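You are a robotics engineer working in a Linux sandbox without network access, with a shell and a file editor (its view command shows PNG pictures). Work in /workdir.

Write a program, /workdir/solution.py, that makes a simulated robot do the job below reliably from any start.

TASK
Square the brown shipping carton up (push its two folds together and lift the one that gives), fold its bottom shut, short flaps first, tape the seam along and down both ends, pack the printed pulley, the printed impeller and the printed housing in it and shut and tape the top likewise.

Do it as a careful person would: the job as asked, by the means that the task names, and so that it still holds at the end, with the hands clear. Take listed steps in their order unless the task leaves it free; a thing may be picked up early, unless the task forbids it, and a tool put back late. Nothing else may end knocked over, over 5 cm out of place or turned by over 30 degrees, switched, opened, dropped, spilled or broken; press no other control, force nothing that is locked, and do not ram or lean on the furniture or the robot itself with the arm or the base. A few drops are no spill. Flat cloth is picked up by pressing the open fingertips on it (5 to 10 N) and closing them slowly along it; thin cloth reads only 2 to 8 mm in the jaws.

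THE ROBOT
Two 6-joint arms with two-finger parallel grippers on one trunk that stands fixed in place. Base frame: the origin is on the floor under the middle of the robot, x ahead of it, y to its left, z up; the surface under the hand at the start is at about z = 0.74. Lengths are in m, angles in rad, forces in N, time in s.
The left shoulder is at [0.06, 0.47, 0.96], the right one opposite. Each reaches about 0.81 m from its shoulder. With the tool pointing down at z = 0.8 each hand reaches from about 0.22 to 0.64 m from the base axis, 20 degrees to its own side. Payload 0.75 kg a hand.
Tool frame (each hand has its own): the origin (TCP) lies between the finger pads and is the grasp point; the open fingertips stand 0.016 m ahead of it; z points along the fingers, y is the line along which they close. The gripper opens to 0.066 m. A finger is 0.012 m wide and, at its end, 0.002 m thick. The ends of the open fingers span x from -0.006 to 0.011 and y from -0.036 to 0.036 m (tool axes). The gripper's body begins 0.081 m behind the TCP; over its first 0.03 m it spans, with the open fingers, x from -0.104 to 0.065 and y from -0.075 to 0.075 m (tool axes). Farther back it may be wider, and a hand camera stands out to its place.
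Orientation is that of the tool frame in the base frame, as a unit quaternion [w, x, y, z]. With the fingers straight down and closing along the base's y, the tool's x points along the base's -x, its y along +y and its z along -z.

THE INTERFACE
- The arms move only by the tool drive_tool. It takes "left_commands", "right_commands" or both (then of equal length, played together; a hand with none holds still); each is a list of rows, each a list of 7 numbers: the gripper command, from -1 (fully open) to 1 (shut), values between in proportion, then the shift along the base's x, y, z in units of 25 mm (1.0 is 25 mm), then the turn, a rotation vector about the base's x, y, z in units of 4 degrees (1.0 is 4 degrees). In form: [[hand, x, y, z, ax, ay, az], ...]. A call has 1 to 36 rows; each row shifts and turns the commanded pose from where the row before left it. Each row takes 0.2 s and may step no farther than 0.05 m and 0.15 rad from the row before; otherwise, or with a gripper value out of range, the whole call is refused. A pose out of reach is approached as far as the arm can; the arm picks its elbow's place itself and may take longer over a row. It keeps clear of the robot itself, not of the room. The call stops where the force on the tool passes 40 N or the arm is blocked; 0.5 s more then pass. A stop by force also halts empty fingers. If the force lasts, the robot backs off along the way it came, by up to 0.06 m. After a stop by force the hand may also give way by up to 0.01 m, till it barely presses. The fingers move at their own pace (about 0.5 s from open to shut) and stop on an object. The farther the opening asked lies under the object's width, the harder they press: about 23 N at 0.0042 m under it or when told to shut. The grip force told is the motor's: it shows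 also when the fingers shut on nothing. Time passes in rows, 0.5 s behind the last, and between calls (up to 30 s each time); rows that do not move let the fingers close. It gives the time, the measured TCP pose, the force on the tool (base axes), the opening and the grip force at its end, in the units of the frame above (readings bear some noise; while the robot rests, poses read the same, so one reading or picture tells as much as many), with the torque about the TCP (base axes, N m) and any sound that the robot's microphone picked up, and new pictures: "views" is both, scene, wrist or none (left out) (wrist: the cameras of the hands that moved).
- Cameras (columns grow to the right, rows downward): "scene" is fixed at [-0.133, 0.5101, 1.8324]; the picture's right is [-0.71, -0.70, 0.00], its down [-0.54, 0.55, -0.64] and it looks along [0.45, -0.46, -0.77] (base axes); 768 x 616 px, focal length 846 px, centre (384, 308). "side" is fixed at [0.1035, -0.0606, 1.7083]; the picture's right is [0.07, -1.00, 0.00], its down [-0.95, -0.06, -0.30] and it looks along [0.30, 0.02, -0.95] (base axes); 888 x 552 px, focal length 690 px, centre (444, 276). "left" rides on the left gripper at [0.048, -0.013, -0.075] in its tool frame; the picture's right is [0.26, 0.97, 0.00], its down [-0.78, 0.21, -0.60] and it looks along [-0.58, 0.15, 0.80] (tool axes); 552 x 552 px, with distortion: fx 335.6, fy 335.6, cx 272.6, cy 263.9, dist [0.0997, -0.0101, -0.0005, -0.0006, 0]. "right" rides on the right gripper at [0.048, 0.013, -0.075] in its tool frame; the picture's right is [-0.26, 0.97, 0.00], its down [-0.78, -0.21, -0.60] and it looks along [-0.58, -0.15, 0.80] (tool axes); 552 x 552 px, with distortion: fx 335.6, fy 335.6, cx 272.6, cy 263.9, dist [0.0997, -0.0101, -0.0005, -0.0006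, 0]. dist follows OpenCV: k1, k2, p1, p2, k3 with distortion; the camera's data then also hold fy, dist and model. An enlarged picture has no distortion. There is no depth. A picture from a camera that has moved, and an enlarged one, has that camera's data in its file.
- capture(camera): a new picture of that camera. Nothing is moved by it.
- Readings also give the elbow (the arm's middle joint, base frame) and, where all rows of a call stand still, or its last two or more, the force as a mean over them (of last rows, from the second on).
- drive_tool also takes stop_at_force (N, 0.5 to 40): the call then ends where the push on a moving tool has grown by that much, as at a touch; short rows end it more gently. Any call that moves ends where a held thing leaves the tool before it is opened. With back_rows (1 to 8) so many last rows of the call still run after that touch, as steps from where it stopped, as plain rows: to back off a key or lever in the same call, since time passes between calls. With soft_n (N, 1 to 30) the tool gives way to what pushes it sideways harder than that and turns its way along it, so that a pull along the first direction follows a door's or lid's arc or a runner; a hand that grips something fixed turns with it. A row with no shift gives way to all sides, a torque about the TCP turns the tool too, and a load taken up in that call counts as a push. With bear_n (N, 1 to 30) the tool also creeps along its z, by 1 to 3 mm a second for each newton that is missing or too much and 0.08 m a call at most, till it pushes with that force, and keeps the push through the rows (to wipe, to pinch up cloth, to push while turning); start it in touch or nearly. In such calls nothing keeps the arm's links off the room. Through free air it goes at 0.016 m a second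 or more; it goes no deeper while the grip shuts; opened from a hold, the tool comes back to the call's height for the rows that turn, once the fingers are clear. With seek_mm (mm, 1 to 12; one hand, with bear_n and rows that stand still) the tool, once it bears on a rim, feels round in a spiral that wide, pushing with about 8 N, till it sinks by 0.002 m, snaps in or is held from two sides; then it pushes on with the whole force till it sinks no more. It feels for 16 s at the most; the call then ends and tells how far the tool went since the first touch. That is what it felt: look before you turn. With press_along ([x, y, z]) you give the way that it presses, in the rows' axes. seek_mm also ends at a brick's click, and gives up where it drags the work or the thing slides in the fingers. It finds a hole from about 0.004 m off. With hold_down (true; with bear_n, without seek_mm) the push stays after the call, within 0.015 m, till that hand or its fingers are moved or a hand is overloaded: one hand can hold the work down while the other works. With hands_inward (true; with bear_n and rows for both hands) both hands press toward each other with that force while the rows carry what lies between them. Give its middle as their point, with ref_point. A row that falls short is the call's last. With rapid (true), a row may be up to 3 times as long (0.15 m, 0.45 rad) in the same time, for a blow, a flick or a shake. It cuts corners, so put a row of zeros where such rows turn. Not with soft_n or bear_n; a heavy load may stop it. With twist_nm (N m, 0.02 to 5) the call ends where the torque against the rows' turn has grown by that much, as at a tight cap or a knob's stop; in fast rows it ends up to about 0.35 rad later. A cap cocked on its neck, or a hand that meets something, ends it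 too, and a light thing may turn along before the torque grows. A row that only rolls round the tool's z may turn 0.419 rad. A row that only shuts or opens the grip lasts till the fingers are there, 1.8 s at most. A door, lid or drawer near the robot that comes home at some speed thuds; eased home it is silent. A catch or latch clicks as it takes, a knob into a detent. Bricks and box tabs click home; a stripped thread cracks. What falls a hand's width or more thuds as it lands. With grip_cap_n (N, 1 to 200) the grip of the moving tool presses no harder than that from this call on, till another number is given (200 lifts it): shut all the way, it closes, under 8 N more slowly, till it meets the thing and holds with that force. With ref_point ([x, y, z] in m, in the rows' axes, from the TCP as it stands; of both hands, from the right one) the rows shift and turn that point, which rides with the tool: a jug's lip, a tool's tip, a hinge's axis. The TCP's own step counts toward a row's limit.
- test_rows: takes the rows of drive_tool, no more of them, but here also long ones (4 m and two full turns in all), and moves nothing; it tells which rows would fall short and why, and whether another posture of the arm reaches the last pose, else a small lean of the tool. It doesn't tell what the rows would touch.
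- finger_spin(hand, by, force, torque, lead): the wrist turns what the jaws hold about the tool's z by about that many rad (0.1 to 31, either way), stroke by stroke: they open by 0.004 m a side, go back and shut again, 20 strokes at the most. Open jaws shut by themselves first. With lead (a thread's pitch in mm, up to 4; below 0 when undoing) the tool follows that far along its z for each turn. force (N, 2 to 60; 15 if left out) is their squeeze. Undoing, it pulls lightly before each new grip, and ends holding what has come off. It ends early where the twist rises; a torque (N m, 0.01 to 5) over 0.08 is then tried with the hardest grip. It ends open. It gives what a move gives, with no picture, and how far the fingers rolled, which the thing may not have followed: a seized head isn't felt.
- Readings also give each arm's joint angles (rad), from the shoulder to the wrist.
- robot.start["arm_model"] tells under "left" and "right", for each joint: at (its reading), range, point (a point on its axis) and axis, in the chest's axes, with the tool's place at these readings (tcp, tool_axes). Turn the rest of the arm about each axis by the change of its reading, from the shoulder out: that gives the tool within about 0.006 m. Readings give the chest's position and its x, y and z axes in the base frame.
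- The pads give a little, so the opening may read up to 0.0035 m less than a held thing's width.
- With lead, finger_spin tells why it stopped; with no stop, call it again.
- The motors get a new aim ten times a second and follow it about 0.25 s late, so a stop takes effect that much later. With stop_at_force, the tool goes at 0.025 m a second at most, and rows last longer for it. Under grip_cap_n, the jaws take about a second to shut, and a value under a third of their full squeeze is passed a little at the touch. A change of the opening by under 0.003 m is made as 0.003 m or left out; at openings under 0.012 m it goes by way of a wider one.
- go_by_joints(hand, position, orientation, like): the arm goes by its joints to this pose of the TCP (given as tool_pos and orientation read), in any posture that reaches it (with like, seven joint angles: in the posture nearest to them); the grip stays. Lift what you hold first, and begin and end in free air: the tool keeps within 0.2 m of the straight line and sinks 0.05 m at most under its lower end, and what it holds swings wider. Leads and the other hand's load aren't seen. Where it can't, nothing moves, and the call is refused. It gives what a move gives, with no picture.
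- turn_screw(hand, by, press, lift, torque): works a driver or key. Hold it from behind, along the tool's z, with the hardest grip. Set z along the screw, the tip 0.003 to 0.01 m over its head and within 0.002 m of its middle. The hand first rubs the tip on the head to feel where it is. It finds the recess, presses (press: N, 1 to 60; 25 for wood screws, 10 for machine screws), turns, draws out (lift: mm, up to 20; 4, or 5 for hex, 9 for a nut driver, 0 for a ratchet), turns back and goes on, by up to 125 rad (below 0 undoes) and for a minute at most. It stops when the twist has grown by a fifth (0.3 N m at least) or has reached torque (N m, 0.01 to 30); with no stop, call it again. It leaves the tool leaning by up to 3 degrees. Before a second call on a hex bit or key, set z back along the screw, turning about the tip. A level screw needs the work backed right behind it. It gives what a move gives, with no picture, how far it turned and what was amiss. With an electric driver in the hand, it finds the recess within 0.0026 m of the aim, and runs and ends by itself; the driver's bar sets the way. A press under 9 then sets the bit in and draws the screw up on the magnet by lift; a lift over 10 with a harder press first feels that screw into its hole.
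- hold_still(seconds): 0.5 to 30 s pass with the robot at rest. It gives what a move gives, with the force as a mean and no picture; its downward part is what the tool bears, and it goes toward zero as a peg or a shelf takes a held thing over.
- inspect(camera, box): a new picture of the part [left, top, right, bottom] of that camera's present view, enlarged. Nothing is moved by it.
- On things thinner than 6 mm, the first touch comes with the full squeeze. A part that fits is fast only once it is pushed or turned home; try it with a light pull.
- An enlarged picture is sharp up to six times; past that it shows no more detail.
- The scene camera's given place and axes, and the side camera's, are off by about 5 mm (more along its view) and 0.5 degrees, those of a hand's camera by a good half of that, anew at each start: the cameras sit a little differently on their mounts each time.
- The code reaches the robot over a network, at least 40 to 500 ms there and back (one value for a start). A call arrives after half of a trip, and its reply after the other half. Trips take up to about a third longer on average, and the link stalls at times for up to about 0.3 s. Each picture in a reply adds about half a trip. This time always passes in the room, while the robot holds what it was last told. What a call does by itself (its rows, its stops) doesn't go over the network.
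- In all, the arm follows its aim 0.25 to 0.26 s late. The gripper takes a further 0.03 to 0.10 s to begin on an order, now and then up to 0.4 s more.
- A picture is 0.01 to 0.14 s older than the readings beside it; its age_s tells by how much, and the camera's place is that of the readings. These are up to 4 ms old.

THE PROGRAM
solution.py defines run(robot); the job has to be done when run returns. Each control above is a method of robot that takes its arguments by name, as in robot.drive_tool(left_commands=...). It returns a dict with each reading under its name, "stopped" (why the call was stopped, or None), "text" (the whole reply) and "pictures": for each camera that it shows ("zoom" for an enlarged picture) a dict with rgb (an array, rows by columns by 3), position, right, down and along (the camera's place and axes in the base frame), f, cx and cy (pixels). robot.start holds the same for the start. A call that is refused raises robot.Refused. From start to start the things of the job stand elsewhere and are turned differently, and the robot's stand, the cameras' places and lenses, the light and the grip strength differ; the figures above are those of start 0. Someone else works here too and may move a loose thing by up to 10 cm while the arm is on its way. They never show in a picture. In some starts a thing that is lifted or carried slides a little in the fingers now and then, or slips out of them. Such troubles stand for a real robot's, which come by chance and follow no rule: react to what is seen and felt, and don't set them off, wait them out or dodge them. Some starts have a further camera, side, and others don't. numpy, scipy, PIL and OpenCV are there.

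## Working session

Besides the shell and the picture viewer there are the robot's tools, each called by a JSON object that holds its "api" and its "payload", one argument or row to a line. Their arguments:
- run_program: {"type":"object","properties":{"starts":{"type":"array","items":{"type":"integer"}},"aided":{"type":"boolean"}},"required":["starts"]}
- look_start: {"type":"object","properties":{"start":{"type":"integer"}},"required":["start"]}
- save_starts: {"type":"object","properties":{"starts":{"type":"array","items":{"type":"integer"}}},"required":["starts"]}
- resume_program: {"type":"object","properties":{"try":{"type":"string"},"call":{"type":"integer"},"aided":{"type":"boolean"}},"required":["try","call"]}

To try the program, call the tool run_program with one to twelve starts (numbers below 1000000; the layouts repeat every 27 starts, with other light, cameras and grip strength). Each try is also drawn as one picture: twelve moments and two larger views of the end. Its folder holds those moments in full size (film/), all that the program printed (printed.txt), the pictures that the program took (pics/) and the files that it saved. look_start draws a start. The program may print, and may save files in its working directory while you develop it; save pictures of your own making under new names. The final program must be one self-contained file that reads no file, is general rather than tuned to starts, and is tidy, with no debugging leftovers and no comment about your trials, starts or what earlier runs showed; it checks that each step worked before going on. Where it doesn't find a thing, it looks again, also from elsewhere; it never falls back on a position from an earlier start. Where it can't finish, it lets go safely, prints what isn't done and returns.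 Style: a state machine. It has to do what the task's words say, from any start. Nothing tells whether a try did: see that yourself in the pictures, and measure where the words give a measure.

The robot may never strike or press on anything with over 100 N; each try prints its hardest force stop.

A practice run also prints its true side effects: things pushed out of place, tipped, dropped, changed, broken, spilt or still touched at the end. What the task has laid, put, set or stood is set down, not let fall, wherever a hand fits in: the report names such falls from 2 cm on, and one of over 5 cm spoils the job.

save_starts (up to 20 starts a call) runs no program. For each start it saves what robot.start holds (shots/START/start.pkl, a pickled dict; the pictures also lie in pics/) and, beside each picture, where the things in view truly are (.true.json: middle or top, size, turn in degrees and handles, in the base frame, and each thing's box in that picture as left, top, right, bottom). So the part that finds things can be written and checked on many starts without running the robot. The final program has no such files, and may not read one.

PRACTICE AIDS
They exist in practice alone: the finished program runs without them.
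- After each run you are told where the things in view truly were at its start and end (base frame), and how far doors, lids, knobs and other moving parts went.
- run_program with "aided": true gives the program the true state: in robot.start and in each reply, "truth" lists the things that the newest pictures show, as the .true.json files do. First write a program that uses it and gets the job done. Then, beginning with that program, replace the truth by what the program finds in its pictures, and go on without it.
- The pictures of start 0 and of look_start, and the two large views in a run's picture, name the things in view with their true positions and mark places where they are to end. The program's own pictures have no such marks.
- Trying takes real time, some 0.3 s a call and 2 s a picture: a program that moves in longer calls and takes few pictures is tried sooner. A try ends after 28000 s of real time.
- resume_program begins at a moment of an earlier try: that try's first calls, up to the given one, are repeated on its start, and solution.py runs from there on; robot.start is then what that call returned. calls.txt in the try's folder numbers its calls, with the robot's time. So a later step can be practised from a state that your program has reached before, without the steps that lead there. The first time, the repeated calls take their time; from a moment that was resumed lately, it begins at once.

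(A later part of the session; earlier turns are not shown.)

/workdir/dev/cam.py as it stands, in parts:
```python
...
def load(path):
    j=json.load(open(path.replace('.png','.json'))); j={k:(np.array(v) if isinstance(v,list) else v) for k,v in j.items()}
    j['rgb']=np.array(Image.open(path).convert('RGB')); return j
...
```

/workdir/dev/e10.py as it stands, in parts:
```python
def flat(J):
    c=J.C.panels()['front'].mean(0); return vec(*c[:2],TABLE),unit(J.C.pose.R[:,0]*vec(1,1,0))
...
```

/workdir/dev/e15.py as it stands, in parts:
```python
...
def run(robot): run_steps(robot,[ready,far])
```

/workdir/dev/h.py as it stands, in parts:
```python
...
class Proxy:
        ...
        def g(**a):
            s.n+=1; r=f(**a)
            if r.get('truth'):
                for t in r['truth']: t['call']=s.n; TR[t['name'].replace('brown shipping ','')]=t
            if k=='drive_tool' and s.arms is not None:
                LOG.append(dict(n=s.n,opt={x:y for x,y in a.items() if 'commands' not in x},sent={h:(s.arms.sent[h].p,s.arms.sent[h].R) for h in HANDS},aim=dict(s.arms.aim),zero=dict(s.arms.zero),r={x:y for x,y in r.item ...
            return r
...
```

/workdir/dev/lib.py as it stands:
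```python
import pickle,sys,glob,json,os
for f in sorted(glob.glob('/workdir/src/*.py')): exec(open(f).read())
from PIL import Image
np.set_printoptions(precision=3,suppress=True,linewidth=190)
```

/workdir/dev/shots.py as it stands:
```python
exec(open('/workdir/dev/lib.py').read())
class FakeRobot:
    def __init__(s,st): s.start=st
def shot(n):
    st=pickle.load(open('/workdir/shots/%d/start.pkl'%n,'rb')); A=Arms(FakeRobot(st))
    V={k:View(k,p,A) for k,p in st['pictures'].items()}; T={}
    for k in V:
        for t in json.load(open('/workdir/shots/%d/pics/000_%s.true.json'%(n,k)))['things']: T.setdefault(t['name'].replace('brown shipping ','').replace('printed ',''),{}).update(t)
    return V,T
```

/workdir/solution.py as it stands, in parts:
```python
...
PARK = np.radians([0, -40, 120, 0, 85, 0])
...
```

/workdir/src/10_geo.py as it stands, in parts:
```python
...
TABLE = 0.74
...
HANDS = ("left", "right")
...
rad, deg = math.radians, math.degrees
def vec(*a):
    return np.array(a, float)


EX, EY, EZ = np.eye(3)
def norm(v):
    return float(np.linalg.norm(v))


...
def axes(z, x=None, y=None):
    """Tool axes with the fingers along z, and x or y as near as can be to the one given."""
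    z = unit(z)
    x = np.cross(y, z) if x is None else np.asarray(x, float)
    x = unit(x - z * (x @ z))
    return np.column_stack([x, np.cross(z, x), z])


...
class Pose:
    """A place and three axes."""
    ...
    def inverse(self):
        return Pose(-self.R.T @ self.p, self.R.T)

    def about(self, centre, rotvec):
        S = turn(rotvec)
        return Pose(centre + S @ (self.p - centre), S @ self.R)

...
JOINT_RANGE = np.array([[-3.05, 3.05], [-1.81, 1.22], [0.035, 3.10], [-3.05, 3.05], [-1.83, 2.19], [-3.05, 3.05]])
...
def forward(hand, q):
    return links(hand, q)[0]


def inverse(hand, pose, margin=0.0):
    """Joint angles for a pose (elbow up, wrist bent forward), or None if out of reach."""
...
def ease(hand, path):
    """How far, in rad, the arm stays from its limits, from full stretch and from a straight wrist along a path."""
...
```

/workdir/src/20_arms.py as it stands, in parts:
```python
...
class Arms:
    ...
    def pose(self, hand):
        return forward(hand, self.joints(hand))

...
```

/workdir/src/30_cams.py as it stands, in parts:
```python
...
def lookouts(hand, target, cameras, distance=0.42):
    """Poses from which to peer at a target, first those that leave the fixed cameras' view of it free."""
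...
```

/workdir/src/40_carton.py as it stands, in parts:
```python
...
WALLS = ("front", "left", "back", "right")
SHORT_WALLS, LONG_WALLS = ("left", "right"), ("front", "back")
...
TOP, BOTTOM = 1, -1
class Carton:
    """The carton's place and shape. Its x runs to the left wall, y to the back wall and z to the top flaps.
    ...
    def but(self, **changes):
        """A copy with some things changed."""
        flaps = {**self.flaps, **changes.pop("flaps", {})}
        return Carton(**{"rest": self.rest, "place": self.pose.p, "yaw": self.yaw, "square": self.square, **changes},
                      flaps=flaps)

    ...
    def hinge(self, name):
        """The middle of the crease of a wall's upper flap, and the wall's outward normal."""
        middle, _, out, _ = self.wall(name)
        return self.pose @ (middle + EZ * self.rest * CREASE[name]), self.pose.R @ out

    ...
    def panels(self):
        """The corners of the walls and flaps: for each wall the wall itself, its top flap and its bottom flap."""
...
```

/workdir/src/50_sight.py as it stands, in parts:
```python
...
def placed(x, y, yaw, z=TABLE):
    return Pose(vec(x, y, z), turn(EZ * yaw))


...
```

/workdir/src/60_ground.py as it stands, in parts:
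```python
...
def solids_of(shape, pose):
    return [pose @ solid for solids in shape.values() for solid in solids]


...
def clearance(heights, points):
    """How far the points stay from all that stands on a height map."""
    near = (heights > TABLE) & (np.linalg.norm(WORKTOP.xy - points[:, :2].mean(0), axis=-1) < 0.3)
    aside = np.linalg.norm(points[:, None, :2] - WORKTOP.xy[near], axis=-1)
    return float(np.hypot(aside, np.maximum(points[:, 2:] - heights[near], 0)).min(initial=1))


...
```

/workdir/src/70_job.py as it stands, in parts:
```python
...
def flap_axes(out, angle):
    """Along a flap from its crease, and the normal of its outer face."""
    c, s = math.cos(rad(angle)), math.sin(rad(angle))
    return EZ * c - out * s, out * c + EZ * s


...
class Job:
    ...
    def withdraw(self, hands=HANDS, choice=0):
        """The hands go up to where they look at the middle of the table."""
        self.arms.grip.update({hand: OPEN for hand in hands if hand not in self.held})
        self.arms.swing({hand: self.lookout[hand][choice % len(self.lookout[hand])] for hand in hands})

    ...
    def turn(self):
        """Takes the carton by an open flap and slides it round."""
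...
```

```bash
cd /workdir && cat dev/e10.py dev/e13.py dev/e14.py; cat shots/15/pics/000_side.true.json | head -c 2500
```

```text
def flat(J):
    c=J.C.panels()['front'].mean(0); return vec(*c[:2],TABLE),unit(J.C.pose.R[:,0]*vec(1,1,0))
def tipat(R,p,corner=vec(0,0,0)): return Pose(p-R@(corner+EZ*TIP),R)
NONE={h:np.zeros(3) for h in HANDS}
def grasps(hand,p,yaw=None):
    out=[]
    for dip in(90,80,70,60,50):
        for t in(np.radians(np.arange(0,360,15)) if yaw is None else(yaw,yaw+math.pi)):
            for sg in(1,-1):
                if dip<80 and sg<0: continue
                R=axes(slanted(heading(t),dip),y=sg*np.cross(EZ,heading(t))); P=Pose(p,R)
                if dip<80 and R[2,0]>0: R=axes(slanted(heading(t),dip),y=-sg*np.cross(EZ,heading(t))); P=Pose(p,R)
                q=inverse(hand,P,.1)
                if q is not None and inverse(hand,P+EZ*.08,.05) is not None: out.append(((90-dip)*.03+abs(q[5])*.3+abs(q[3])*.3,P))
    return [P for _,P in sorted(out,key=lambda x:x[0])]
def clear(J):
    A=J.arms; look(J,'start')
    for name,to in(('printed pulley',vec(.31,.42,0)),('printed housing',vec(.33,.52,0))):
        p=vec(*TR[name]['centre'][:2],TABLE+.022); P=grasps('left',p,rad(TR[name]['yaw']) if 'housing' in name else None)[0]
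        A.swing({'left':P+EZ*.08}); A.move({'left':P+EZ*.035}); A.settle(['left']); A.move({'left':P},step=.015); show(J,'at',['left'])
        A.set_grip({'left':SHUT}); print('gap',A.gap('left')); A.shift({'left':EZ*.1}); Q=Pose(to+EZ*p[2],axes(slanted(EX,deg(math.asin(-P.R[2,2]))),y=P.R[:,1]*0+EY))
        A.swing({'left':Q+EZ*.1}); A.move({'left':Q+EZ*.002},step=.025); A.set_grip({'left':OPEN}); A.shift({'left':EZ*.1})
def drag(J):
    A=J.arms; c,a=flat(J)
    R=axes(slanted(vec(.5,1,0),75),y=vec(1,-.5,0))
    p=c-a*.07+EZ*.009
    A.swing({'right':tipat(R,p+EZ*.04)}); A.move({'right':tipat(R,p)},step=.01); A.press({'right':-EZ*10})
    A.move({'right':tipat(R,vec(.385,-.035,p[2]))},step=.015); A.press(NONE)
    A.shift({'right':vec(0,0,.06)},step=.02); pass
def stage1(J):
    A=J.arms; look(J,'flat'); c,a=flat(J)
    def tips(th,d=0,z=0):
        lean=min(th,82); lift=rad(th-lean); B=c-a*.11+EZ*z
        return B+a*(.22*math.cos(lift)+.0035+d)+EZ*(.0013+.22*math.sin(lift)), B-a*(.153*math.cos(rad(lean))+d)+EZ*(.0018+.153*math.sin(rad(lean)))
    def at(th,d=0,z=0):
        l,r=tips(th,d,z)
        RL=axes(slanted(-a,np.interp(th,[82,100],[47,20])),x=-EX); RR=axes(slanted(a,np.interp(th,[15,85,135],[53,40,25])),x=-EZ)
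        return {'left':tipat(RL,l),'right':tipat(RR,r,vec(-.006,0,0))}
    def go(t0,t1,f,step=4):
        ts=np.linspace(t0,t1,math.ceil(abs(t1-t0)/step)+1)[1:]; l,r=tips(t1); u=unit(l-r)
        A.follow({h:[at(t)[h] for t in ts] for h in HANDS},push={'left':-u*f if t1>82 else -a*f-EZ*4,'right':u*f})
    A.grip.update(left=SHUT,right=OPEN)
    A.swing(at(2,.01,.08)); A.move(at(2,.01,.012),step=.025); A.settle(HANDS)
    A.move(at(2,.01),step=.004); A.move(at(2),step=.004,push={'left':-EZ*3,'right':-EZ*3}); A.press({'left':-a*16-EZ*4,'right':a*16-EZ*6}); show(J,'16N')
    go(2,14,16,2); show(J,'14')
    go(14,30,9); go(30,80,6); show(J,'80'); assert tr(J).square>60
    for t0,t1,f in((80,96,7),(96,112,7),(112,135,8),(135,110,4),(110,84,1)):
        go(t0,t1,f); show(J,str(t1)); tr(J)
    A.press(NONE); A.move(at(82,.03,.03),step=.015); assert look(J,'free').square>70
def stand(J):
    A=J.arms; C=J.C; a=unit(C.pose.R[:,0]*vec(1,1,0)); m=C.pose.p+EZ*.005
    def at(F,d,dip=0): return {h:F@tipat(axes(slanted(-SIDE[h]*EY,dip),x=-EZ),SIDE[h]*EY*(.1135+d)) for h in HANDS}
    F=Pose(m,np.column_stack([np.cross(a,EZ),a,EZ]))
    A.swing(at(F+EZ*.1,.03,10)); A.move(at(F,.02,10)); A.move(at(F,0,10),step=.008); A.press({h:-SIDE[h]*a*9 for h in HANDS}); show(J,'clamped'); tr(J)
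    G=Pose(vec(.385,0,TABLE+.175),np.eye(3)); H=Pose(G.p,turn(EY*math.pi/2))
    A.move(at(F+EZ*.05,0,5),step=.02); A.move(at(G,0),step=.02,push={h:-SIDE[h]*EY*9 for h in HANDS}); A.move(at(H,0),twist=.1); show(J,'rolled'); tr(J)
    H=Pose(vec(.385,0,TABLE+.1265),H.R); A.move(at(H,0),step=.012); show(J,'down'); A.press(NONE); A.move(at(H,.03),step=.015); A.move(at(H+EZ*.12,.05)); assert look(J,'stands').pose.R[2,2]<-.9
def flapdirs(o,ph): return EZ*math.cos(rad(ph))-o*math.sin(rad(ph)), o*math.cos(rad(ph))+EZ*math.sin(rad(ph))
def short(J):
    A=J.arms; C=J.C; A.grip.update(left=OPEN,right=OPEN); H=dict(zip(HANDS,ends(C,SHORT_WALLS,BOTTOM,lambda h:-h[0][1])))
    def at(h,ph,gap=0,r=None):
        r=r or np.interp(ph,[50,90,150],[.062,.05,.046]); p,o,u=H[h]; o=unit(o*vec(1,1,0)); d,n=flapdirs(o,ph)
        R=axes(slanted(-o,np.interp(ph,[0,60,120,155],[55,69,69,80])),x=-np.cross(o,EZ)*SIDE[h]); s=np.sign(-R[:,1]@o)
        return tipat(R,p+d*r+n*(CARD/2+gap),vec(0,s*.034,0)),-n*.33/r*np.interp(ph,[0,50],[.5,1])
    def go(a,b,k=1,gap=0):
        ts=np.linspace(a,b,math.ceil(abs(b-a)/5)+1)
        A.follow({h:[at(h,t,gap)[0] for t in ts] for h in HANDS},pushes={h:[at(h,t)[1]*k for t in ts] for h in HANDS}); show(J,str(b)); tr(J)
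        assert J.C.pose.R[2,2]<-.95 and J.C.square>65 and not A.reading['stopped']
    for h in HANDS: A.contact[h]=at(h,90)[0].inverse()@(H[h][0]-unit(H[h][1])*.05)
    A.swing({h:at(h,0,.05)[0]+EZ*.03 for h in HANDS}); A.move({h:at(h,0,.012)[0] for h in HANDS}); A.settle(HANDS); A.move({h:at(h,0)[0] for h in HANDS},step=.006)
    for a,b in((0,45),(45,100),(100,153)): go(a,b)
    go(148,75,0)
    for h in HANDS: A.contact[h]=EZ*TIP
    A.shift({h:EZ*.1+H[h][1]*.04 for h in HANDS}); look(J,'free')
def ends(C,walls,end,key): return sorted((C.hinge(w,end) for w in walls),key=key)
def yaw(J):
    A=J.arms; C=J.C; p,o,u=ends(C,LONG_WALLS,BOTTOM,lambda h:-h[0][0])[0]; al=np.cross(EZ,o)
    P=Pose(p+EZ*.06-al*.03,axes(slanted(al,60),x=-EZ)); A.grip['right']=opening(.04)
    A.swing({'right':P+EZ*.07}); A.move({'right':P},step=.02); A.set_grip({'right':SHUT}); print('gap',A.gap('right'))
    ang=-math.pi/2-math.atan2(o[1],o[0]); d=(vec(.385,-.03,0)-C.pose.p)*vec(1,1,0)
    A.follow({'right':[P.about(C.pose.p,EZ*ang*t)+d*t for t in np.linspace(0,1,20)]}); show(J,'turned',['right'])
    A.set_grip({'right':opening(.04)}); A.shift({'right':EZ*.06}); look(J,'yawed')
def long(J):
    A=J.arms; C=J.C; A.grip.update(left=opening(.036),right=SHUT); H=dict(zip(HANDS,ends(C,LONG_WALLS,BOTTOM,lambda h:-h[0][1])))
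    def at(h,ph,gap=0):
        p,o,u=H[h]; o=unit(o*vec(1,1,0)); al=SIDE[h]*np.cross(o,EZ)
        if h=='right': ph=np.interp(ph,[0,30,70],[0,30,90])
        d,n=flapdirs(o,ph); r=.058
        if h=='right': R=axes(slanted(-o,22),x=-EZ); k=vec(-.006*np.sign(R[:,0]@n),0,0)
        else:
            R=Pose(p,axes(slanted(-o,50),x=-al)).toward(Pose(p,axes(slanted(al,55),x=-EZ)),np.interp(ph,[10,80],[0,1])).R
            k=vec(np.interp(ph,[10,40],[0,.006]),.019*np.sign(R[:,1]@o),0)
        return tipat(R,p-al*(np.interp(ph,[10,40],[.024,.03]) if h=='left' else .008)+d*r+n*(CARD/2+gap),k),-n*.4/r
    def go(a,b):
        ts=np.linspace(a,b,math.ceil(abs(b-a)/5)+1)
        A.follow({h:[at(h,t)[0] for t in ts] for h in HANDS},pushes={h:[at(h,t)[1] for t in ts] for h in HANDS}); show(J,str(b)); tr(J)
        assert J.C.pose.R[2,2]<-.95 and J.C.square>65 and not A.reading['stopped']
    A.swing({h:at(h,0,.05)[0]+EZ*.03 for h in HANDS}); A.move({h:at(h,0,.012)[0] for h in HANDS}); A.settle(HANDS); A.move({h:at(h,0)[0] for h in HANDS},step=.006)
    for a,b in((0,35),(35,70),(70,90)): go(a,b)
    A.press({'left':-EZ*16,'right':EZ*0}); A.shift({'right':vec(0,-.08,.06)}); show(J,'right off'); tr(J)
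ROLLER=vec(.142,-.051,.028); TEETH=vec(.1295,-.0255,.028)
def gs(J):
    g=TR.get('blue tape gun'); return g and ('gun',g['call'],[g[k] for k in g if k in('centre','yaw','tilt')],(J.arms.pose('right')@J.hold.inverse()@vec(0,0,.029)).round(3))
def take(J):
    A=J.arms; A.grip['right']=OPEN; A.swing({'right':Pose(vec(.38,-.46,.98),axes(-EZ,y=EY))}); g=dict(centre=[.424,-.485],yaw=8)
    J.home=Pose(vec(*g['centre'][:2],TABLE),turn(EZ*rad(g['yaw']))); J.hold=Pose(vec(-.05,-.0185,.025),axes(-EZ,y=EY)); P=J.home@J.hold
    A.grip['right']=opening(.05); A.swing({'right':P+EZ*.1}); A.move({'right':P+EZ*.04}); A.settle(['right']); A.move({'right':P},step=.015); show(J,'at',['right'])
    A.set_grip({'right':SHUT},views='wrist'); print('gap',A.gap('right')); A.shift({'right':EZ*.12},step=.02,rest=3,views='wrist'); show(J,'lifted',['right']); print(A.reading['right_moment'],gs(J),A.gap('right'))
def gun_at(J,p,al,fwd=EX):
    u=-EZ*math.cos(rad(al))-fwd*math.sin(rad(al)); v=fwd*math.cos(rad(al))-EZ*math.sin(rad(al)); R=np.column_stack([u,v,np.cross(u,v)])
    return Pose(p-R@ROLLER,R)@J.hold
def ready(J):
    A=J.arms; C=J.C; J.fwd=f=unit(C.pose.R[:,0]*vec(1,1,0)*np.sign(C.pose.R[0,0])); J.top=T=C.pose.p+EZ*(.0513+CARD/2)
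    A.load['right']=(3.0,J.hold.inverse()@vec(.02,-.005,.025)); A.contact['right']=J.hold.inverse()@ROLLER
    A.swing({'right':gun_at(J,vec(.47,-.28,.92),-15)}); A.move({'right':gun_at(J,T+f*.15+EZ*.01-EY*.12,-15,f)})
    A.move({'right':gun_at(J,T+f*.145-EZ*.05,-15,f)}); A.settle(['right']); show(J,'ready'); J.robot.capture(camera='right'); J.robot.capture(camera='scene'); tr(J); print(A.reading['right_moment'],gs(J),A.gap('right'))
def run(robot): run_steps(robot,[calibrate,clear,drag,stage1,stand,short,yaw,long,take,ready])
import re
def heard(J): return re.findall('heard: (.*)',J.arms.reading['text'])
END=.1135; RR=.012
def gun(J): return J.arms.pose('right')@J.hold.inverse()
def rep(J,tag,cam='side',size=.14):
    A=J.arms; G=gun(J); r=G@ROLLER; d=r-J.top; f=J.fwd
    snap(J,cam,r+EZ*.03,size,gun_lines(G)); g=TR.get('blue tape gun'); C=truth_carton(J.robot.n,J.C); J.C=C or J.C
    print(tag,'#%d'%J.robot.n,'roller',(vec(d@f,d@np.cross(EZ,f),d[2])*1e3).round().astype(int),'al %.0f'%deg(math.atan2(-G.R[:,0]@f,-G.R[2,0])),'F',np.round(A.reading['right_ft_force']).astype(int),'gap',A.gap('right'),g and g['call']==J.robot.n and (g['yaw'],g['tilt']),C and (C.pose.p.round(3),[round(C.flaps[w,BOTTOM]) for w in LONG_WALLS]),A.reading['stopped'] or '',heard(J))
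def set_hold(J,dip,p=vec(-.052,-.0185,.024)):
    A=J.arms; J.hold=Pose(p,axes(slanted(EX,dip),y=-EY)); A.load['right']=(3.5,J.hold.inverse()@vec(.02,-.005,.025)); A.contact['right']=J.hold.inverse()@ROLLER
def take(J):
    A=J.arms; C=J.C; J.fwd=unit(C.pose.R[:,0]*vec(1,1,0)*np.sign(C.pose.R[0,0])); J.top=C.pose.p+EZ*(.0513+CARD/2); g=dict(centre=[.424,-.485],yaw=8)
    J.home=Pose(vec(*g['centre'][:2],TABLE),turn(EZ*rad(g['yaw']))); J.hold=Pose(vec(-.048,-.0185,.025),axes(-EZ,y=-EY)); P=J.home@J.hold
    A.grip['right']=opening(.05); A.swing({'right':Pose(vec(.38,-.46,.98),axes(-EZ,y=EY))}); print(np.degrees(inverse('right',P)).round())
    A.swing({'right':P+EZ*.1}); A.move({'right':P+EZ*.04}); A.settle(['right']); A.move({'right':P},step=.015); show(J,'at',['right'])
    A.set_grip({'right':SHUT}); print('gap',A.gap('right'))
    A.load['right']=(3.5,vec(.05,0,.05))
    A.follow({'right':[P+J.home.R@vec(.2*(1-math.cos(t)),0,.2*math.sin(t)) for t in np.radians([10,20,30,40,50])]+[P+J.home.R@vec(.06,0,.22)]},step=.02,rest=3); show(J,'lifted',['right']); print(A.reading['right_moment'],A.gap('right'))
    set_hold(J,42); rep(J,'lifted','scene',.2); rep(J,'lifted','side',.2)
def ready(J):
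    A=J.arms; f=J.fwd
    A.swing({'right':Pose(vec(.40,-.42,1.04),axes(-EZ,x=-EY))}); A.swing({'right':gun_at(J,vec(.47,-.25,.93),-15)}); A.move({'right':gun_at(J,J.top+f*.15+EZ*.01-EY*.12,-15,f)}); rep(J,'near','scene',.2); rep(J,'near','side',.2)
def track(J,pts,step=.012,fix=.7):
    A=J.arms; f=J.fwd; l=np.cross(EZ,f)
    A.follow({'right':[gun_at(J,J.top+f*x+EZ*z+l*J.side,al,f) for x,z,al,fx,fz in pts]},pushes={'right':[f*fx+EZ*fz for x,z,al,fx,fz in pts]},step=step,twist=.08)
    J.side-=fix*((gun(J)@ROLLER-J.top)@l); print('  ',pts[-1],'side %.3f'%J.side,((gun(J)@ROLLER-J.top)*1e3).round(),A.gap('right'),A.reading['right_moment'],heard(J))
def tape1(J):
    A=J.arms; f=J.fwd; J.side=0
    A.move({'right':gun_at(J,J.top+f*.15+EZ*.01,-17,f)}); track(J,[(.145,-.05,-17,0,0)],fix=0); A.settle(['right'])
    track(J,[(END+RR,-.05,-17,0,0),(END+RR,-.05,-17,-2.5,0)],.006)
    track(J,[(END+RR,-.005,-17,-2.5,2),(END+RR-.002,.022,-17,0,2),(END-.012,.024,-15,-2,0),(END-.016,RR,-13,-1,0),(END-.016,RR,-13,-1,-5)]); track(J,[(.06,RR,-10,-1.5,-8)]); rep(J,'on top','scene')
def hold2(J):
    A=J.arms; f=J.fwd; l=np.cross(EZ,f); L=A.goal('left'); A.press({'left':EZ*0}); R=axes(slanted(-l,45),x=-EZ); P=tipat(R,J.top+l*.062+EZ*.001,vec(.006,0,0))
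    A.move({'left':L+vec(-.01,.02,.03)}); A.grip['left']=OPEN; A.move({'left':P+EZ*.025+l*.01}); A.move({'left':P},step=.012); A.press({'left':-EZ*14}); rep(J,'held','scene',.2)
def tape2(J):
    for x in(.02,-.03,-.09): track(J,[(x,RR,-5,-1.5,-8)])
    rep(J,'end','scene',.16)
def tape3(J):
    A=J.arms; W=-END-RR; al=-58
    track(J,[(-.095,RR,-10,-1,-3),(-.10,RR+.01,-10,0,0),(W-.02,RR+.01,-30,0,0),(W-.02,-.014,al,0,0)],fix=0); A.settle(['right'])
    track(J,[(W,-.014,al,0,0),(W,-.014,al,2.5,-.5)],.006,0)
    for k in range(3):
        for z in(-.02,-.03,-.04,-.05)[::(-1)**k]+((-.014,) if k==1 else ()):
            track(J,[(W,z,al,5.5+k,(-1)**(k+1))],.008,0)
            if heard(J): break
        else: rep(J,'none','side',.1); continue
        break
    track(J,[(W,-.05,al,5,0)],.008,0); rep(J,'down','side',.1)
def cut(J):
    A=J.arms
    for al in(-53,-48,-43,-38,-33):
        G=gun_at(J,J.top-J.fwd*(END+RR)-EZ*.05+np.cross(EZ,J.fwd)*J.side,-39,J.fwd); T=G@J.hold.inverse()@TEETH
        A.move({'right':G.about(T,np.cross(J.fwd,EZ)*-rad(al+39))},twist=.05,push={'right':J.fwd*4-EZ*2})
        print(al,heard(J))
        if heard(J): break
def away(J):
    A=J.arms; A.press({'right':EZ*0}); A.shift({'right':-J.fwd*.03},step=.01); rep(J,'away','scene',.1)
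def back(J):
    A=J.arms; A.press({'left':EZ*0}); A.shift({'left':vec(0,.03,.06)}); A.swing({'left':LOOKAT['left']})
    A.shift({'right':EZ*.09},step=.025); A.shift({'right':vec(.08,-.15,0)}); A.swing({'right':Pose(vec(.40,-.42,1.04),axes(-EZ,x=-EY))})
    P=J.home@Pose(J.hold.p,axes(-EZ,y=-EY)); arc=lambda t:P+J.home.R@vec(.2*(1-math.cos(t)),0,.2*math.sin(t))
    A.swing({'right':arc(rad(48))+EZ*.1}); A.move({'right':arc(rad(48))+EZ*.02},step=.02); rep(J,'over','scene',.16)
    A.load['right']=(1.5,vec(0,0,0)); A.follow({'right':[arc(t) for t in np.radians([48,40,30,20,10,0])]},step=.015); show(J,'down',['right']); A.load['right']=(0,vec(0,0,0)); A.contact['right']=EZ*TIP
    A.set_grip({'right':opening(.05)}); A.shift({'right':EZ*.1}); A.swing({'right':Pose(vec(.38,-.40,.98),axes(-EZ,y=EY))}); snap(J,'side',J.home.p,.2,gun_lines(J.home)); snap(J,'right')
def peek(J):
    A=J.arms; A.grip.update(left=OPEN,right=OPEN)
    for h,p,t in(('right',vec(.20,-.14,.95),vec(.265,-.03,.88)),):
        for x in(-EZ,EZ):
            P=Pose(p,axes(t-p,x=x)); P=P.about(p,P.R[:,1]*rad(30))
            if inverse(h,P) is not None: break
        A.swing({h:P+EZ*.08}); A.move({h:P}); snap(J,h); A.shift({h:EZ*.08})
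    look(J,'taped')
def run(robot): run_steps(robot,[tape2,tape3,cut,away,back,peek])
def flip(J):
    A=J.arms; C=J.C; a=unit(C.pose.R[:,1]*vec(1,1,0)*np.sign(C.pose.R[1,1])); m=C.pose.p-EZ*.015
    def at(F,d,dip=0):
        return {h:tipat(axes(slanted(-SIDE[h]*F.R[:,1],dip),x=F.R[:,2]),F.p+SIDE[h]*F.R[:,1]*(.0785+d)) for h in HANDS}
    F=Pose(m,np.column_stack([np.cross(a,EZ),a,EZ])); A.grip.update(left=OPEN,right=OPEN)
    A.swing(at(F+EZ*.1,.04,10)); A.move(at(F,.02,10)); A.move(at(F,0,10),step=.008); A.press({h:-SIDE[h]*a*9 for h in HANDS}); show(J,'clamped'); tr(J)
    G=Pose(vec(.385,0,TABLE+.185),np.eye(3)); Gs=[Pose(G.p,turn(-EY*t)) for t in np.radians([45,90,135,180])]
    A.move(at(F+EZ*.05,0,3),step=.02); A.move(at(G,0,0),step=.02,push={h:-SIDE[h]*EY*9 for h in HANDS}); A.follow({h:[at(g,0,0)[h] for g in Gs] for h in HANDS},twist=.1); show(J,'rolled'); tr(J)
    H=Pose(vec(.385,.07,TABLE+.053+.015),Gs[-1].R); A.move(at(H+EZ*.03,0,10),step=.02); A.move(at(H,0,10),step=.008); show(J,'down'); A.press(NONE); A.move(at(H,.03,10),step=.015); A.move(at(H+EZ*.16,.06,20)); look(J,'stands')
def spread(J):
    A=J.arms; C=J.C; A.grip.update(left=OPEN,right=OPEN); H=dict(zip(HANDS,ends(C,LONG_WALLS,TOP,lambda h:-h[0][1])))
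    def at(h,ph,gap=0):
        p,o,u=H[h]; o=unit(o*vec(1,1,0)); d,n=flapdirs(o,ph); r=.058
        R=axes(slanted(-o,np.interp(-ph,[0,90],[86,65])),x=-np.cross(o,EZ)*SIDE[h]); s=np.sign(-R[:,1]@o)
        return tipat(R,p+d*r-n*(CARD/2+gap),vec(0,s*.033,0)),n*.33/r*np.interp(-ph,[0,50],[.5,1])
    def go(a,b,k=1,gap=0):
        ts=np.linspace(a,b,math.ceil(abs(b-a)/5)+1)
        A.follow({h:[at(h,t,gap)[0] for t in ts] for h in HANDS},pushes={h:[at(h,t)[1]*k for t in ts] for h in HANDS}); show(J,str(b)); tr(J)
        assert J.C.pose.R[2,2]>.95 and not A.reading['stopped']
    A.swing({h:at(h,0,.015)[0]+EZ*.06 for h in HANDS}); A.move({h:at(h,0,.015)[0] for h in HANDS}); A.settle(HANDS); A.move({h:at(h,0)[0] for h in HANDS},step=.006)
    for a,b in((0,-30),(-30,-60),(-60,-90)): go(a,b)
    go(-88,-40,0,.004); A.shift({h:EZ*.1 for h in HANDS}); look(J,'spread')
def peek2(J):
    A=J.arms; p,t=vec(.2,-.08,.90),vec(.27,.07,.78); P=Pose(p,axes(t-p,x=-EZ)); P=P.about(p,P.R[:,1]*rad(25)); A.swing({'right':P+EZ*.1}); A.move({'right':P}); snap(J,'right'); A.shift({'right':EZ*.1}); park(J)
def run(robot): run_steps(robot,[peek,flip,peek2,spread])
{"time_s": 0.0, "things": [{"name": "brown shipping carton", "centre": [0.37, -0.095, 0.742], "size": [0.22, 0.101, 0.004], "yaw": -90.0, "tilt": 0, "foot_top_z": [0.74, 0.743]}, {"name": "printed pulley", "centre": [0.282, 0.121, 0.755], "size": [0.052, 0.052, 0.03], "yaw": -2.0, "tilt": 0, "foot_top_z": [0.74, 0.77], "box": [385, 411, 415, 444]}, {"name": "brown shipping carton inside", "top": [0.325, -0.095, 0.818], "size": [0.208, 0.138], "yaw": -90.0}, {"name": "printed impeller", "centre": [0.585, 0.117, 0.754], "size": [0.054, 0.054, 0.028], "yaw": 124.0, "tilt": 0, "foot_top_z": [0.74, 0.768], "box": [313, 271, 344, 302]}, {"name":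 "printed housing", "centre": [0.429, 0.256, 0.757], "size": [0.076, 0.044, 0.034], "yaw": -140.0, "tilt": 0, "foot_top_z": [0.74, 0.774], "box": [272, 372, 319, 411]}, {"name": "brown shipping carton left wall", "centre": [0.37, -0.06, 0.748], "moves": "turns", "axis": [-1.0, 0.0, 0.0], "pivot": [0.37, -0.135, 0.749], "now": 2.0, "shut_open": [90.0, 0.0], "box": [421, 300, 514, 381]}, {"name": "brown shipping carton left bottom flap", "centre": [0.285, -0.06, 0.748], "handles": [[0.255, -0.084, 0.749]], "moves": "turns", "axis": [0.0, -1.0, 0.03], "pivot": [0.323, -0.06, 0.748], "now": 0.0, "shut_open": [90.0, 0.0], "box": [443, 342, 534, 416]}, {"name": "brown shipping carton front bottom flap", "centre": [0.281, -0.095, 0.742], "handles": [[0.251, -0.059, 0.742]], "moves": "turns", "axis": [0.0, 1.0, 0.0], "pivot": [0.319, -0.095, 0.742], "now": 0.0, "shut_open": [90.0, 0.0], "box": [445, 344, 568, 419]}, {"name": "brown shipping carton back wall", "centre": [0.37, -0.245, 0.751], "moves": "turns", "axis": [-1.0, 0.0, 0.0], "pivot": [0.37, -0.355, 0.749], "now": 178.0, "shut_open": [90.0, 0.0], "box": [487, 259, 616, 344]}, {"name": "brown shipping carton back bottom flap", "centre": [0.281, -0.245, 0.751], "handles": [[0.251, -0.281, 0.751]], "moves": "turns", "axis": [0.0, -1.0, 0.0], "pivot": [0.319, -0.245, 0.751], "now": 0.0, "shut_open": [90.0, 0.0], "box": [517, 291, 637, 378]}, {"name": "brown shipping carton left top flap", "centre": [0.455, -0.06, 0.748], "handles": [[0.485, -0.06, 0.748]], "moves": "turns", "axis": [0.0, 1.0, -0.03], "pivot": [0.417, -0.06, 0.748], "now": 0.0, "shut_open": [90.0, 0.0], "box": [404, 268, 487, 325]}, {"name": "brown shipping carton front top flap", "centre": [0.459, -0.095, 0.742], "handles": [[0.489, -0.095, 0.742]], "moves":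 "turns", "axis": [0.0, -1.0, 0.0], "pivot": [0.421
```

```bash
cd /workdir && cat > dev/dry.py <<'E'
"""Dry run: no physics. Finds exceptions, reach problems and hand-body collisions with the ground."""
exec(open('/workdir/dev/shots.py').read())
import traceback
class Refused(Exception): pass
class Bot:
    Refused=Refused
    def __init__(s,st): s.start=st
class DryArms(Arms):
    t=0; worst=None; job=None
    def sync(s):
        r=s.reading=dict(s.reading); r['stopped']=None; r['heard']='rip snap'
        for h in HANDS:
            r[h+'_joint angles']=np.insert(s.aim[h]-s.zero[h],2,0).tolist()
            held=s.job.held.get(h)
            r[h+'_finger_gap']=np.mean(GAPS[held]) if held and s.grip[h]>.9 else (1-s.grip[h])/2*.066
    def anchor(s,h,q): s.aim[h]=q; s.anchored[h]=True; s.sync(); s.t+=2
    def play(s,tracks,push=None,rest=0,**o):
        n=max(len(t) for t in tracks.values()); s.t+=.2*(n+rest)+.8; J=s.job
        for i in range(n):
            for h,t in tracks.items():
                q=t[min(i,len(t)-1)]; jump=np.abs(q-s.aim[h]).max(); s.aim[h]=q; P=forward(h,q)
                m=min((q-JOINT_RANGE[:,0]).min(),(JOINT_RANGE[:,1]-q).min()); pts=P@HAND_BODY
                rec=J.rec.setdefault(J.state,dict(lim=9,q5=9,jump=0,table=9,ground=9,hands=9))
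                rec['lim']=min(rec['lim'],m); rec['q5']=min(rec['q5'],q[4]); rec['jump']=max(rec['jump'],jump)
                rec['table']=min(rec['table'],pts[4:,2].min()-TABLE)
                if J.ground is not None and P.p[2]<1.0: 
                    if J.held.get(h)=='gun': pts=np.concatenate([pts]+solids_of(GUN,P@J.hold.inverse())) if J.state not in('take_gun','return_gun') else pts
                    rec['ground']=min(rec['ground'],clearance(J.ground.heights,pts))
            a,b=(forward(h,s.aim[h])@HAND_BODY for h in HANDS); rec['hands']=min(rec['hands'],np.linalg.norm(a[:,None]-b,axis=-1).min())
        s.sync()
class G: pass
class Dry(Job):
    def __init__(s,n):
        st=pickle.load(open('/workdir/shots/%d/start.pkl'%n,'rb')); Job.__init__(s,Bot(st)); s.arms=DryArms(s.robot); s.arms.job=s; s.V,s.T=shot(n); s.rec={}; s.trail=[]; s.state=None
    def pictures(s,hands=HANDS): s.arms.t+=.6*(len(hands)+2); return []
    def calibrate(s):
        for h in HANDS:
            s.arms.anchor(h,PARK); s.lookout[h]=lookouts(h,vec(s.middle,0,.82),[s.V[k].pose.p for k in s.fixed])
        return 'survey'
    def see_carton(s):
        s.withdraw(); s.pictures(); s.carton=s.expected or s.carton; s.expected=None
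    def confirm_carton(s): s.pictures()
    def is_inside(s,name):
        Job.is_inside(s,name); return True
def dry(n):
    global find_gun,find_part,find_flat_carton,Ground,fit_carton,fit_hold
    J=Dry(n); T=J.T; V=list(J.V.values()); g=T.get('blue tape gun')
    gun=placed(*g['centre'][:2],rad(g['yaw'])) if g else REAL['find_gun'](V) or placed(.45,-.5,0)
    c=T['carton']; yaw=rad(c['yaw']); flat=Carton('front',(0,0),yaw+math.pi,2); flat=flat.but(place=vec(*c['centre'])-flat.panels()[0].mean(0))
    parts={k:(placed(*T[k]['centre'][:2],rad(T[k]['yaw'])),k!='housing') for k in PARTS}
    find_gun=lambda *a: J.gun or gun
    find_part=lambda v,name,*a: J.parts.get(name) or parts[name]
    find_flat_carton=lambda v: flat
    Ground=lambda v,known: REAL['Ground'](V,known)
    fit_carton=lambda v,c,*a:(0,c)
    fit_hold=lambda v,t,h:h
    for name in [k for k in vars(Job) if k in 'calibrate survey choose clear lay square_up roll turn fold_short spread pack fold_long take_gun tape_far_wall tape_seam tape_near_wall cut return_gun finish'.split()]:
        def wrapped(f=getattr(J,name),name=name):
            J.state=name
            if name!='choose': J.trail.append(name)
            return f()
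        setattr(J,name,wrapped)
    print('--- start',n)
    try: J.run()
    except Exception: traceback.print_exc(file=sys.stdout)
    if J.ground: print('t=%.0f'%J.arms.t,'mid %.3f shelf %.2f edge %.2f depth %.2f'%(J.middle,J.shelf,J.ground.edge,J.ground.depth),' '.join(t for t in J.trail[2:] if not t.startswith('tape_')))
    for k,r in J.rec.items():
        bad={x:round(float(y),3) for x,y in r.items() if {'lim':y<.03,'q5':y<.3,'jump':y>.35,'table':y<.003,'ground':y<.012,'hands':y<.015}[x]}
        if bad: print('  ',k,bad)
    return J
REAL={k:globals()[k] for k in('find_gun','Ground')}
if __name__=='__main__':
    for n in map(int,sys.argv[1:]): dry(n)
E
export OMP_NUM_THREADS=1; time python dev/dry.py 15 0 2>&1 | tail -60
```

```text
--- start 15
turn: no flap is within reach
turn: no flap is within reach
turn: no flap is within reach
turn: no flap is within reach
turn: no flap is within reach
turn: no flap is within reach
turn: no flap is within reach
turn: no flap is within reach
Stuck at turn. Not done: taping the top.
t=759 mid 0.395 shelf 0.34 edge 0.19 depth 0.65 clear lay square_up roll fold_short turn fold_long take_gun cut return_gun roll spread pack pack pack turn fold_short turn turn turn turn turn turn turn turn
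   clear {'ground': 0.001}
   square_up {'table': -0.016}
   fold_long {'hands': 0.007}
   take_gun {'ground': 0.001}
   tape_seam {'jump': 0.396}
   return_gun {'ground': 0.001}
--- start 0
turn: no flap is within reach
turn: no flap is within reach
turn: no flap is within reach
turn: no flap is within reach
turn: no flap is within reach
turn: no flap is within reach
turn: no flap is within reach
turn: no flap is within reach
Stuck at turn. Not done: taping the top.
t=774 mid 0.395 shelf 0.34 edge 0.24 depth 0.63 clear lay square_up roll fold_short turn fold_long take_gun cut return_gun roll spread pack pack pack turn fold_short turn turn turn turn turn turn turn turn
   square_up {'table': -0.016}
   fold_long {'hands': 0.007}
   take_gun {'ground': 0.0}
   tape_seam {'jump': 0.396}
   return_gun {'ground': 0.0}
real	0m13.227s
user	0m12.907s
sys	0m0.168s
```

```bash
cd /workdir && cat > dev/t.py <<'E'
exec(open('/workdir/dev/lib.py').read())
c=Carton(TOP,(.395,0),math.pi/2,90).but(flaps={**{(w,TOP):-47 for w in LONG_WALLS},**{(w,TOP):90 for w in SHORT_WALLS},**{(w,BOTTOM):90 for w in WALLS}})
shift=vec(.01,-.03,0)
for wall,hand,tilt,flip in itertools.product(LONG_WALLS,HANDS,(0,-.5,.5,-.9,.9),(1,-1)):
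    root,out=c.hinge(wall); along,normal=flap_axes(out,-47)
    grip=Pose(root+along*.06,axes(turn(normal*tilt)@-along,y=normal*flip))
    for angle in(math.pi/2,-math.pi/2):
        path=[grip.about(c.pose.p,EZ*angle*t)+shift*t for t in np.linspace(0,1,7)]
        qs=[inverse(hand,p) for p in path]
        if sum(q is not None for q in qs)>=5: print(out.round(0),hand,tilt,flip,round(deg(angle)),round(ease(hand,path),2),[None if q is None else np.degrees(q[2:]).round().astype(int).tolist() for q in qs[::2]])
E
python dev/t.py
```

```text
[ 1. -0.  0.] left -0.5 1 90 -1.0 [None, [47, 55, 78, -32], [96, 74, 42, -41], [119, 148, 12, -88]]
[ 1. -0.  0.] left -0.5 -1 90 -1.0 [None, [47, 55, 78, 148], [96, 74, 42, 139], [119, 148, 12, 92]]
[ 1. -0.  0.] left -0.9 1 90 -1.0 [None, [79, 81, 54, -60], [112, 134, 31, -95], [122, -135, 35, -153]]
[ 1. -0.  0.] left -0.9 -1 90 -1.0 [None, [79, 81, 54, 120], [112, 134, 31, 85], [122, -135, 35, 27]]
[ 1. -0.  0.] right 0.5 1 -90 -1.0 [None, [52, 55, 78, 145], [101, 75, 44, 134], [128, 136, 18, 99]]
[ 1. -0.  0.] right 0.5 -1 -90 -1.0 [None, [52, 55, 78, -35], [101, 75, 44, -46], [128, 136, 18, -81]]
[ 1. -0.  0.] right 0.9 1 -90 -1.0 [None, [82, 81, 55, 118], [117, 130, 35, 85], [133, -149, 37, 37]]
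[ 1. -0.  0.] right 0.9 -1 -90 -1.0 [None, [82, 81, 55, -62], [117, 130, 35, -95], [133, -149, 37, -143]]
[-1.  0.  0.] left 0 1 -90 -1.0 [[87, -54, 64, -161], [117, -76, 31, -164], [124, 116, 7, -32], [103, 65, 42, -13]]
[-1.  0.  0.] left 0 -1 -90 -1.0 [[87, -54, 64, 19], [117, -76, 31, 16], [124, 116, 7, 148], [103, 65, 42, 167]]
[-1.  0.  0.] left -0.5 1 -90 -1.0 [None, [96, -61, 67, -174], [120, -93, 34, -171], [119, 148, 12, -88]]
[-1.  0.  0.] left -0.5 -1 -90 -1.0 [[49, -46, 103, 5], [96, -61, 67, 6], [120, -93, 34, 9], [119, 148, 12, 92]]
[-1.  0.  0.] left 0.5 1 -90 -1.0 [[112, -90, 31, -129], [127, 152, 15, -44], [114, 79, 45, -6], [77, 54, 79, -3]]
[-1.  0.  0.] left 0.5 -1 -90 -1.0 [[112, -90, 31, 51], [127, 152, 15, 136], [114, 79, 45, 174], None]
[-1.  0.  0.] left -0.9 -1 -90 -1.0 [None, [75, -58, 94, 1], [109, -83, 62, 7], [122, -135, 35, 27]]
[-1.  0.  0.] left 0.9 1 -90 -1.0 [[124, -165, 31, -63], [124, 115, 44, -20], [99, 72, 72, -4], [46, 56, 108, 7]]
[-1.  0.  0.] left 0.9 -1 -90 -1.0 [[124, -165, 31, 117], [124, 115, 44, 160], None, [46, 56, 108, -173]]
[-1.  0.  0.] right 0 1 90 -1.0 [[87, -54, 64, 19], [121, -80, 30, 19], [130, 117, 11, 144], [111, 66, 46, 159]]
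[-1.  0.  0.] right 0 -1 90 -1.0 [[87, -54, 64, -161], [121, -80, 30, -161], [130, 117, 11, -36], [111, 66, 46, -21]]
[-1.  0.  0.] right -0.5 1 90 -1.0 [[112, -90, 31, 51], [130, 149, 17, 137], [119, 78, 48, 170], [86, 52, 81, 171]]
[-1.  0.  0.] right -0.5 -1 90 -1.0 [[112, -90, 31, -129], [130, 149, 17, -43], [119, 78, 48, -10], [86, 52, 81, -9]]
[-1.  0.  0.] right 0.5 1 90 -1.0 [[49, -46, 103, 5], [102, -62, 65, 8], [129, -100, 33, 16], [128, 136, 18, 99]]
[-1.  0.  0.] right 0.5 -1 90 -1.0 [None, [102, -62, 65, -172], [129, -100, 33, -164], [128, 136, 18, -81]]
[-1.  0.  0.] right -0.9 1 90 -1.0 [[124, -165, 31, 117], [128, 114, 46, 159], [104, 70, 74, 173], None]
[-1.  0.  0.] right -0.9 1 -90 -1.0 [[124, -165, 31, 117], [99, -97, 44, 73], [54, -69, 73, 51], None]
[-1.  0.  0.] right -0.9 -1 90 -1.0 [[124, -165, 31, -63], [128, 114, 46, -21], [104, 70, 74, -7], [60, 51, 108, -2]]
[-1.  0.  0.] right -0.9 -1 -90 -1.0 [[124, -165, 31, -63], [99, -97, 44, -107], [54, -69, 73, -129], None]
[-1.  0.  0.] right 0.9 1 90 -1.0 [None, [81, -58, 92, 3], [119, -86, 61, 12], [133, -149, 37, 37]]
```

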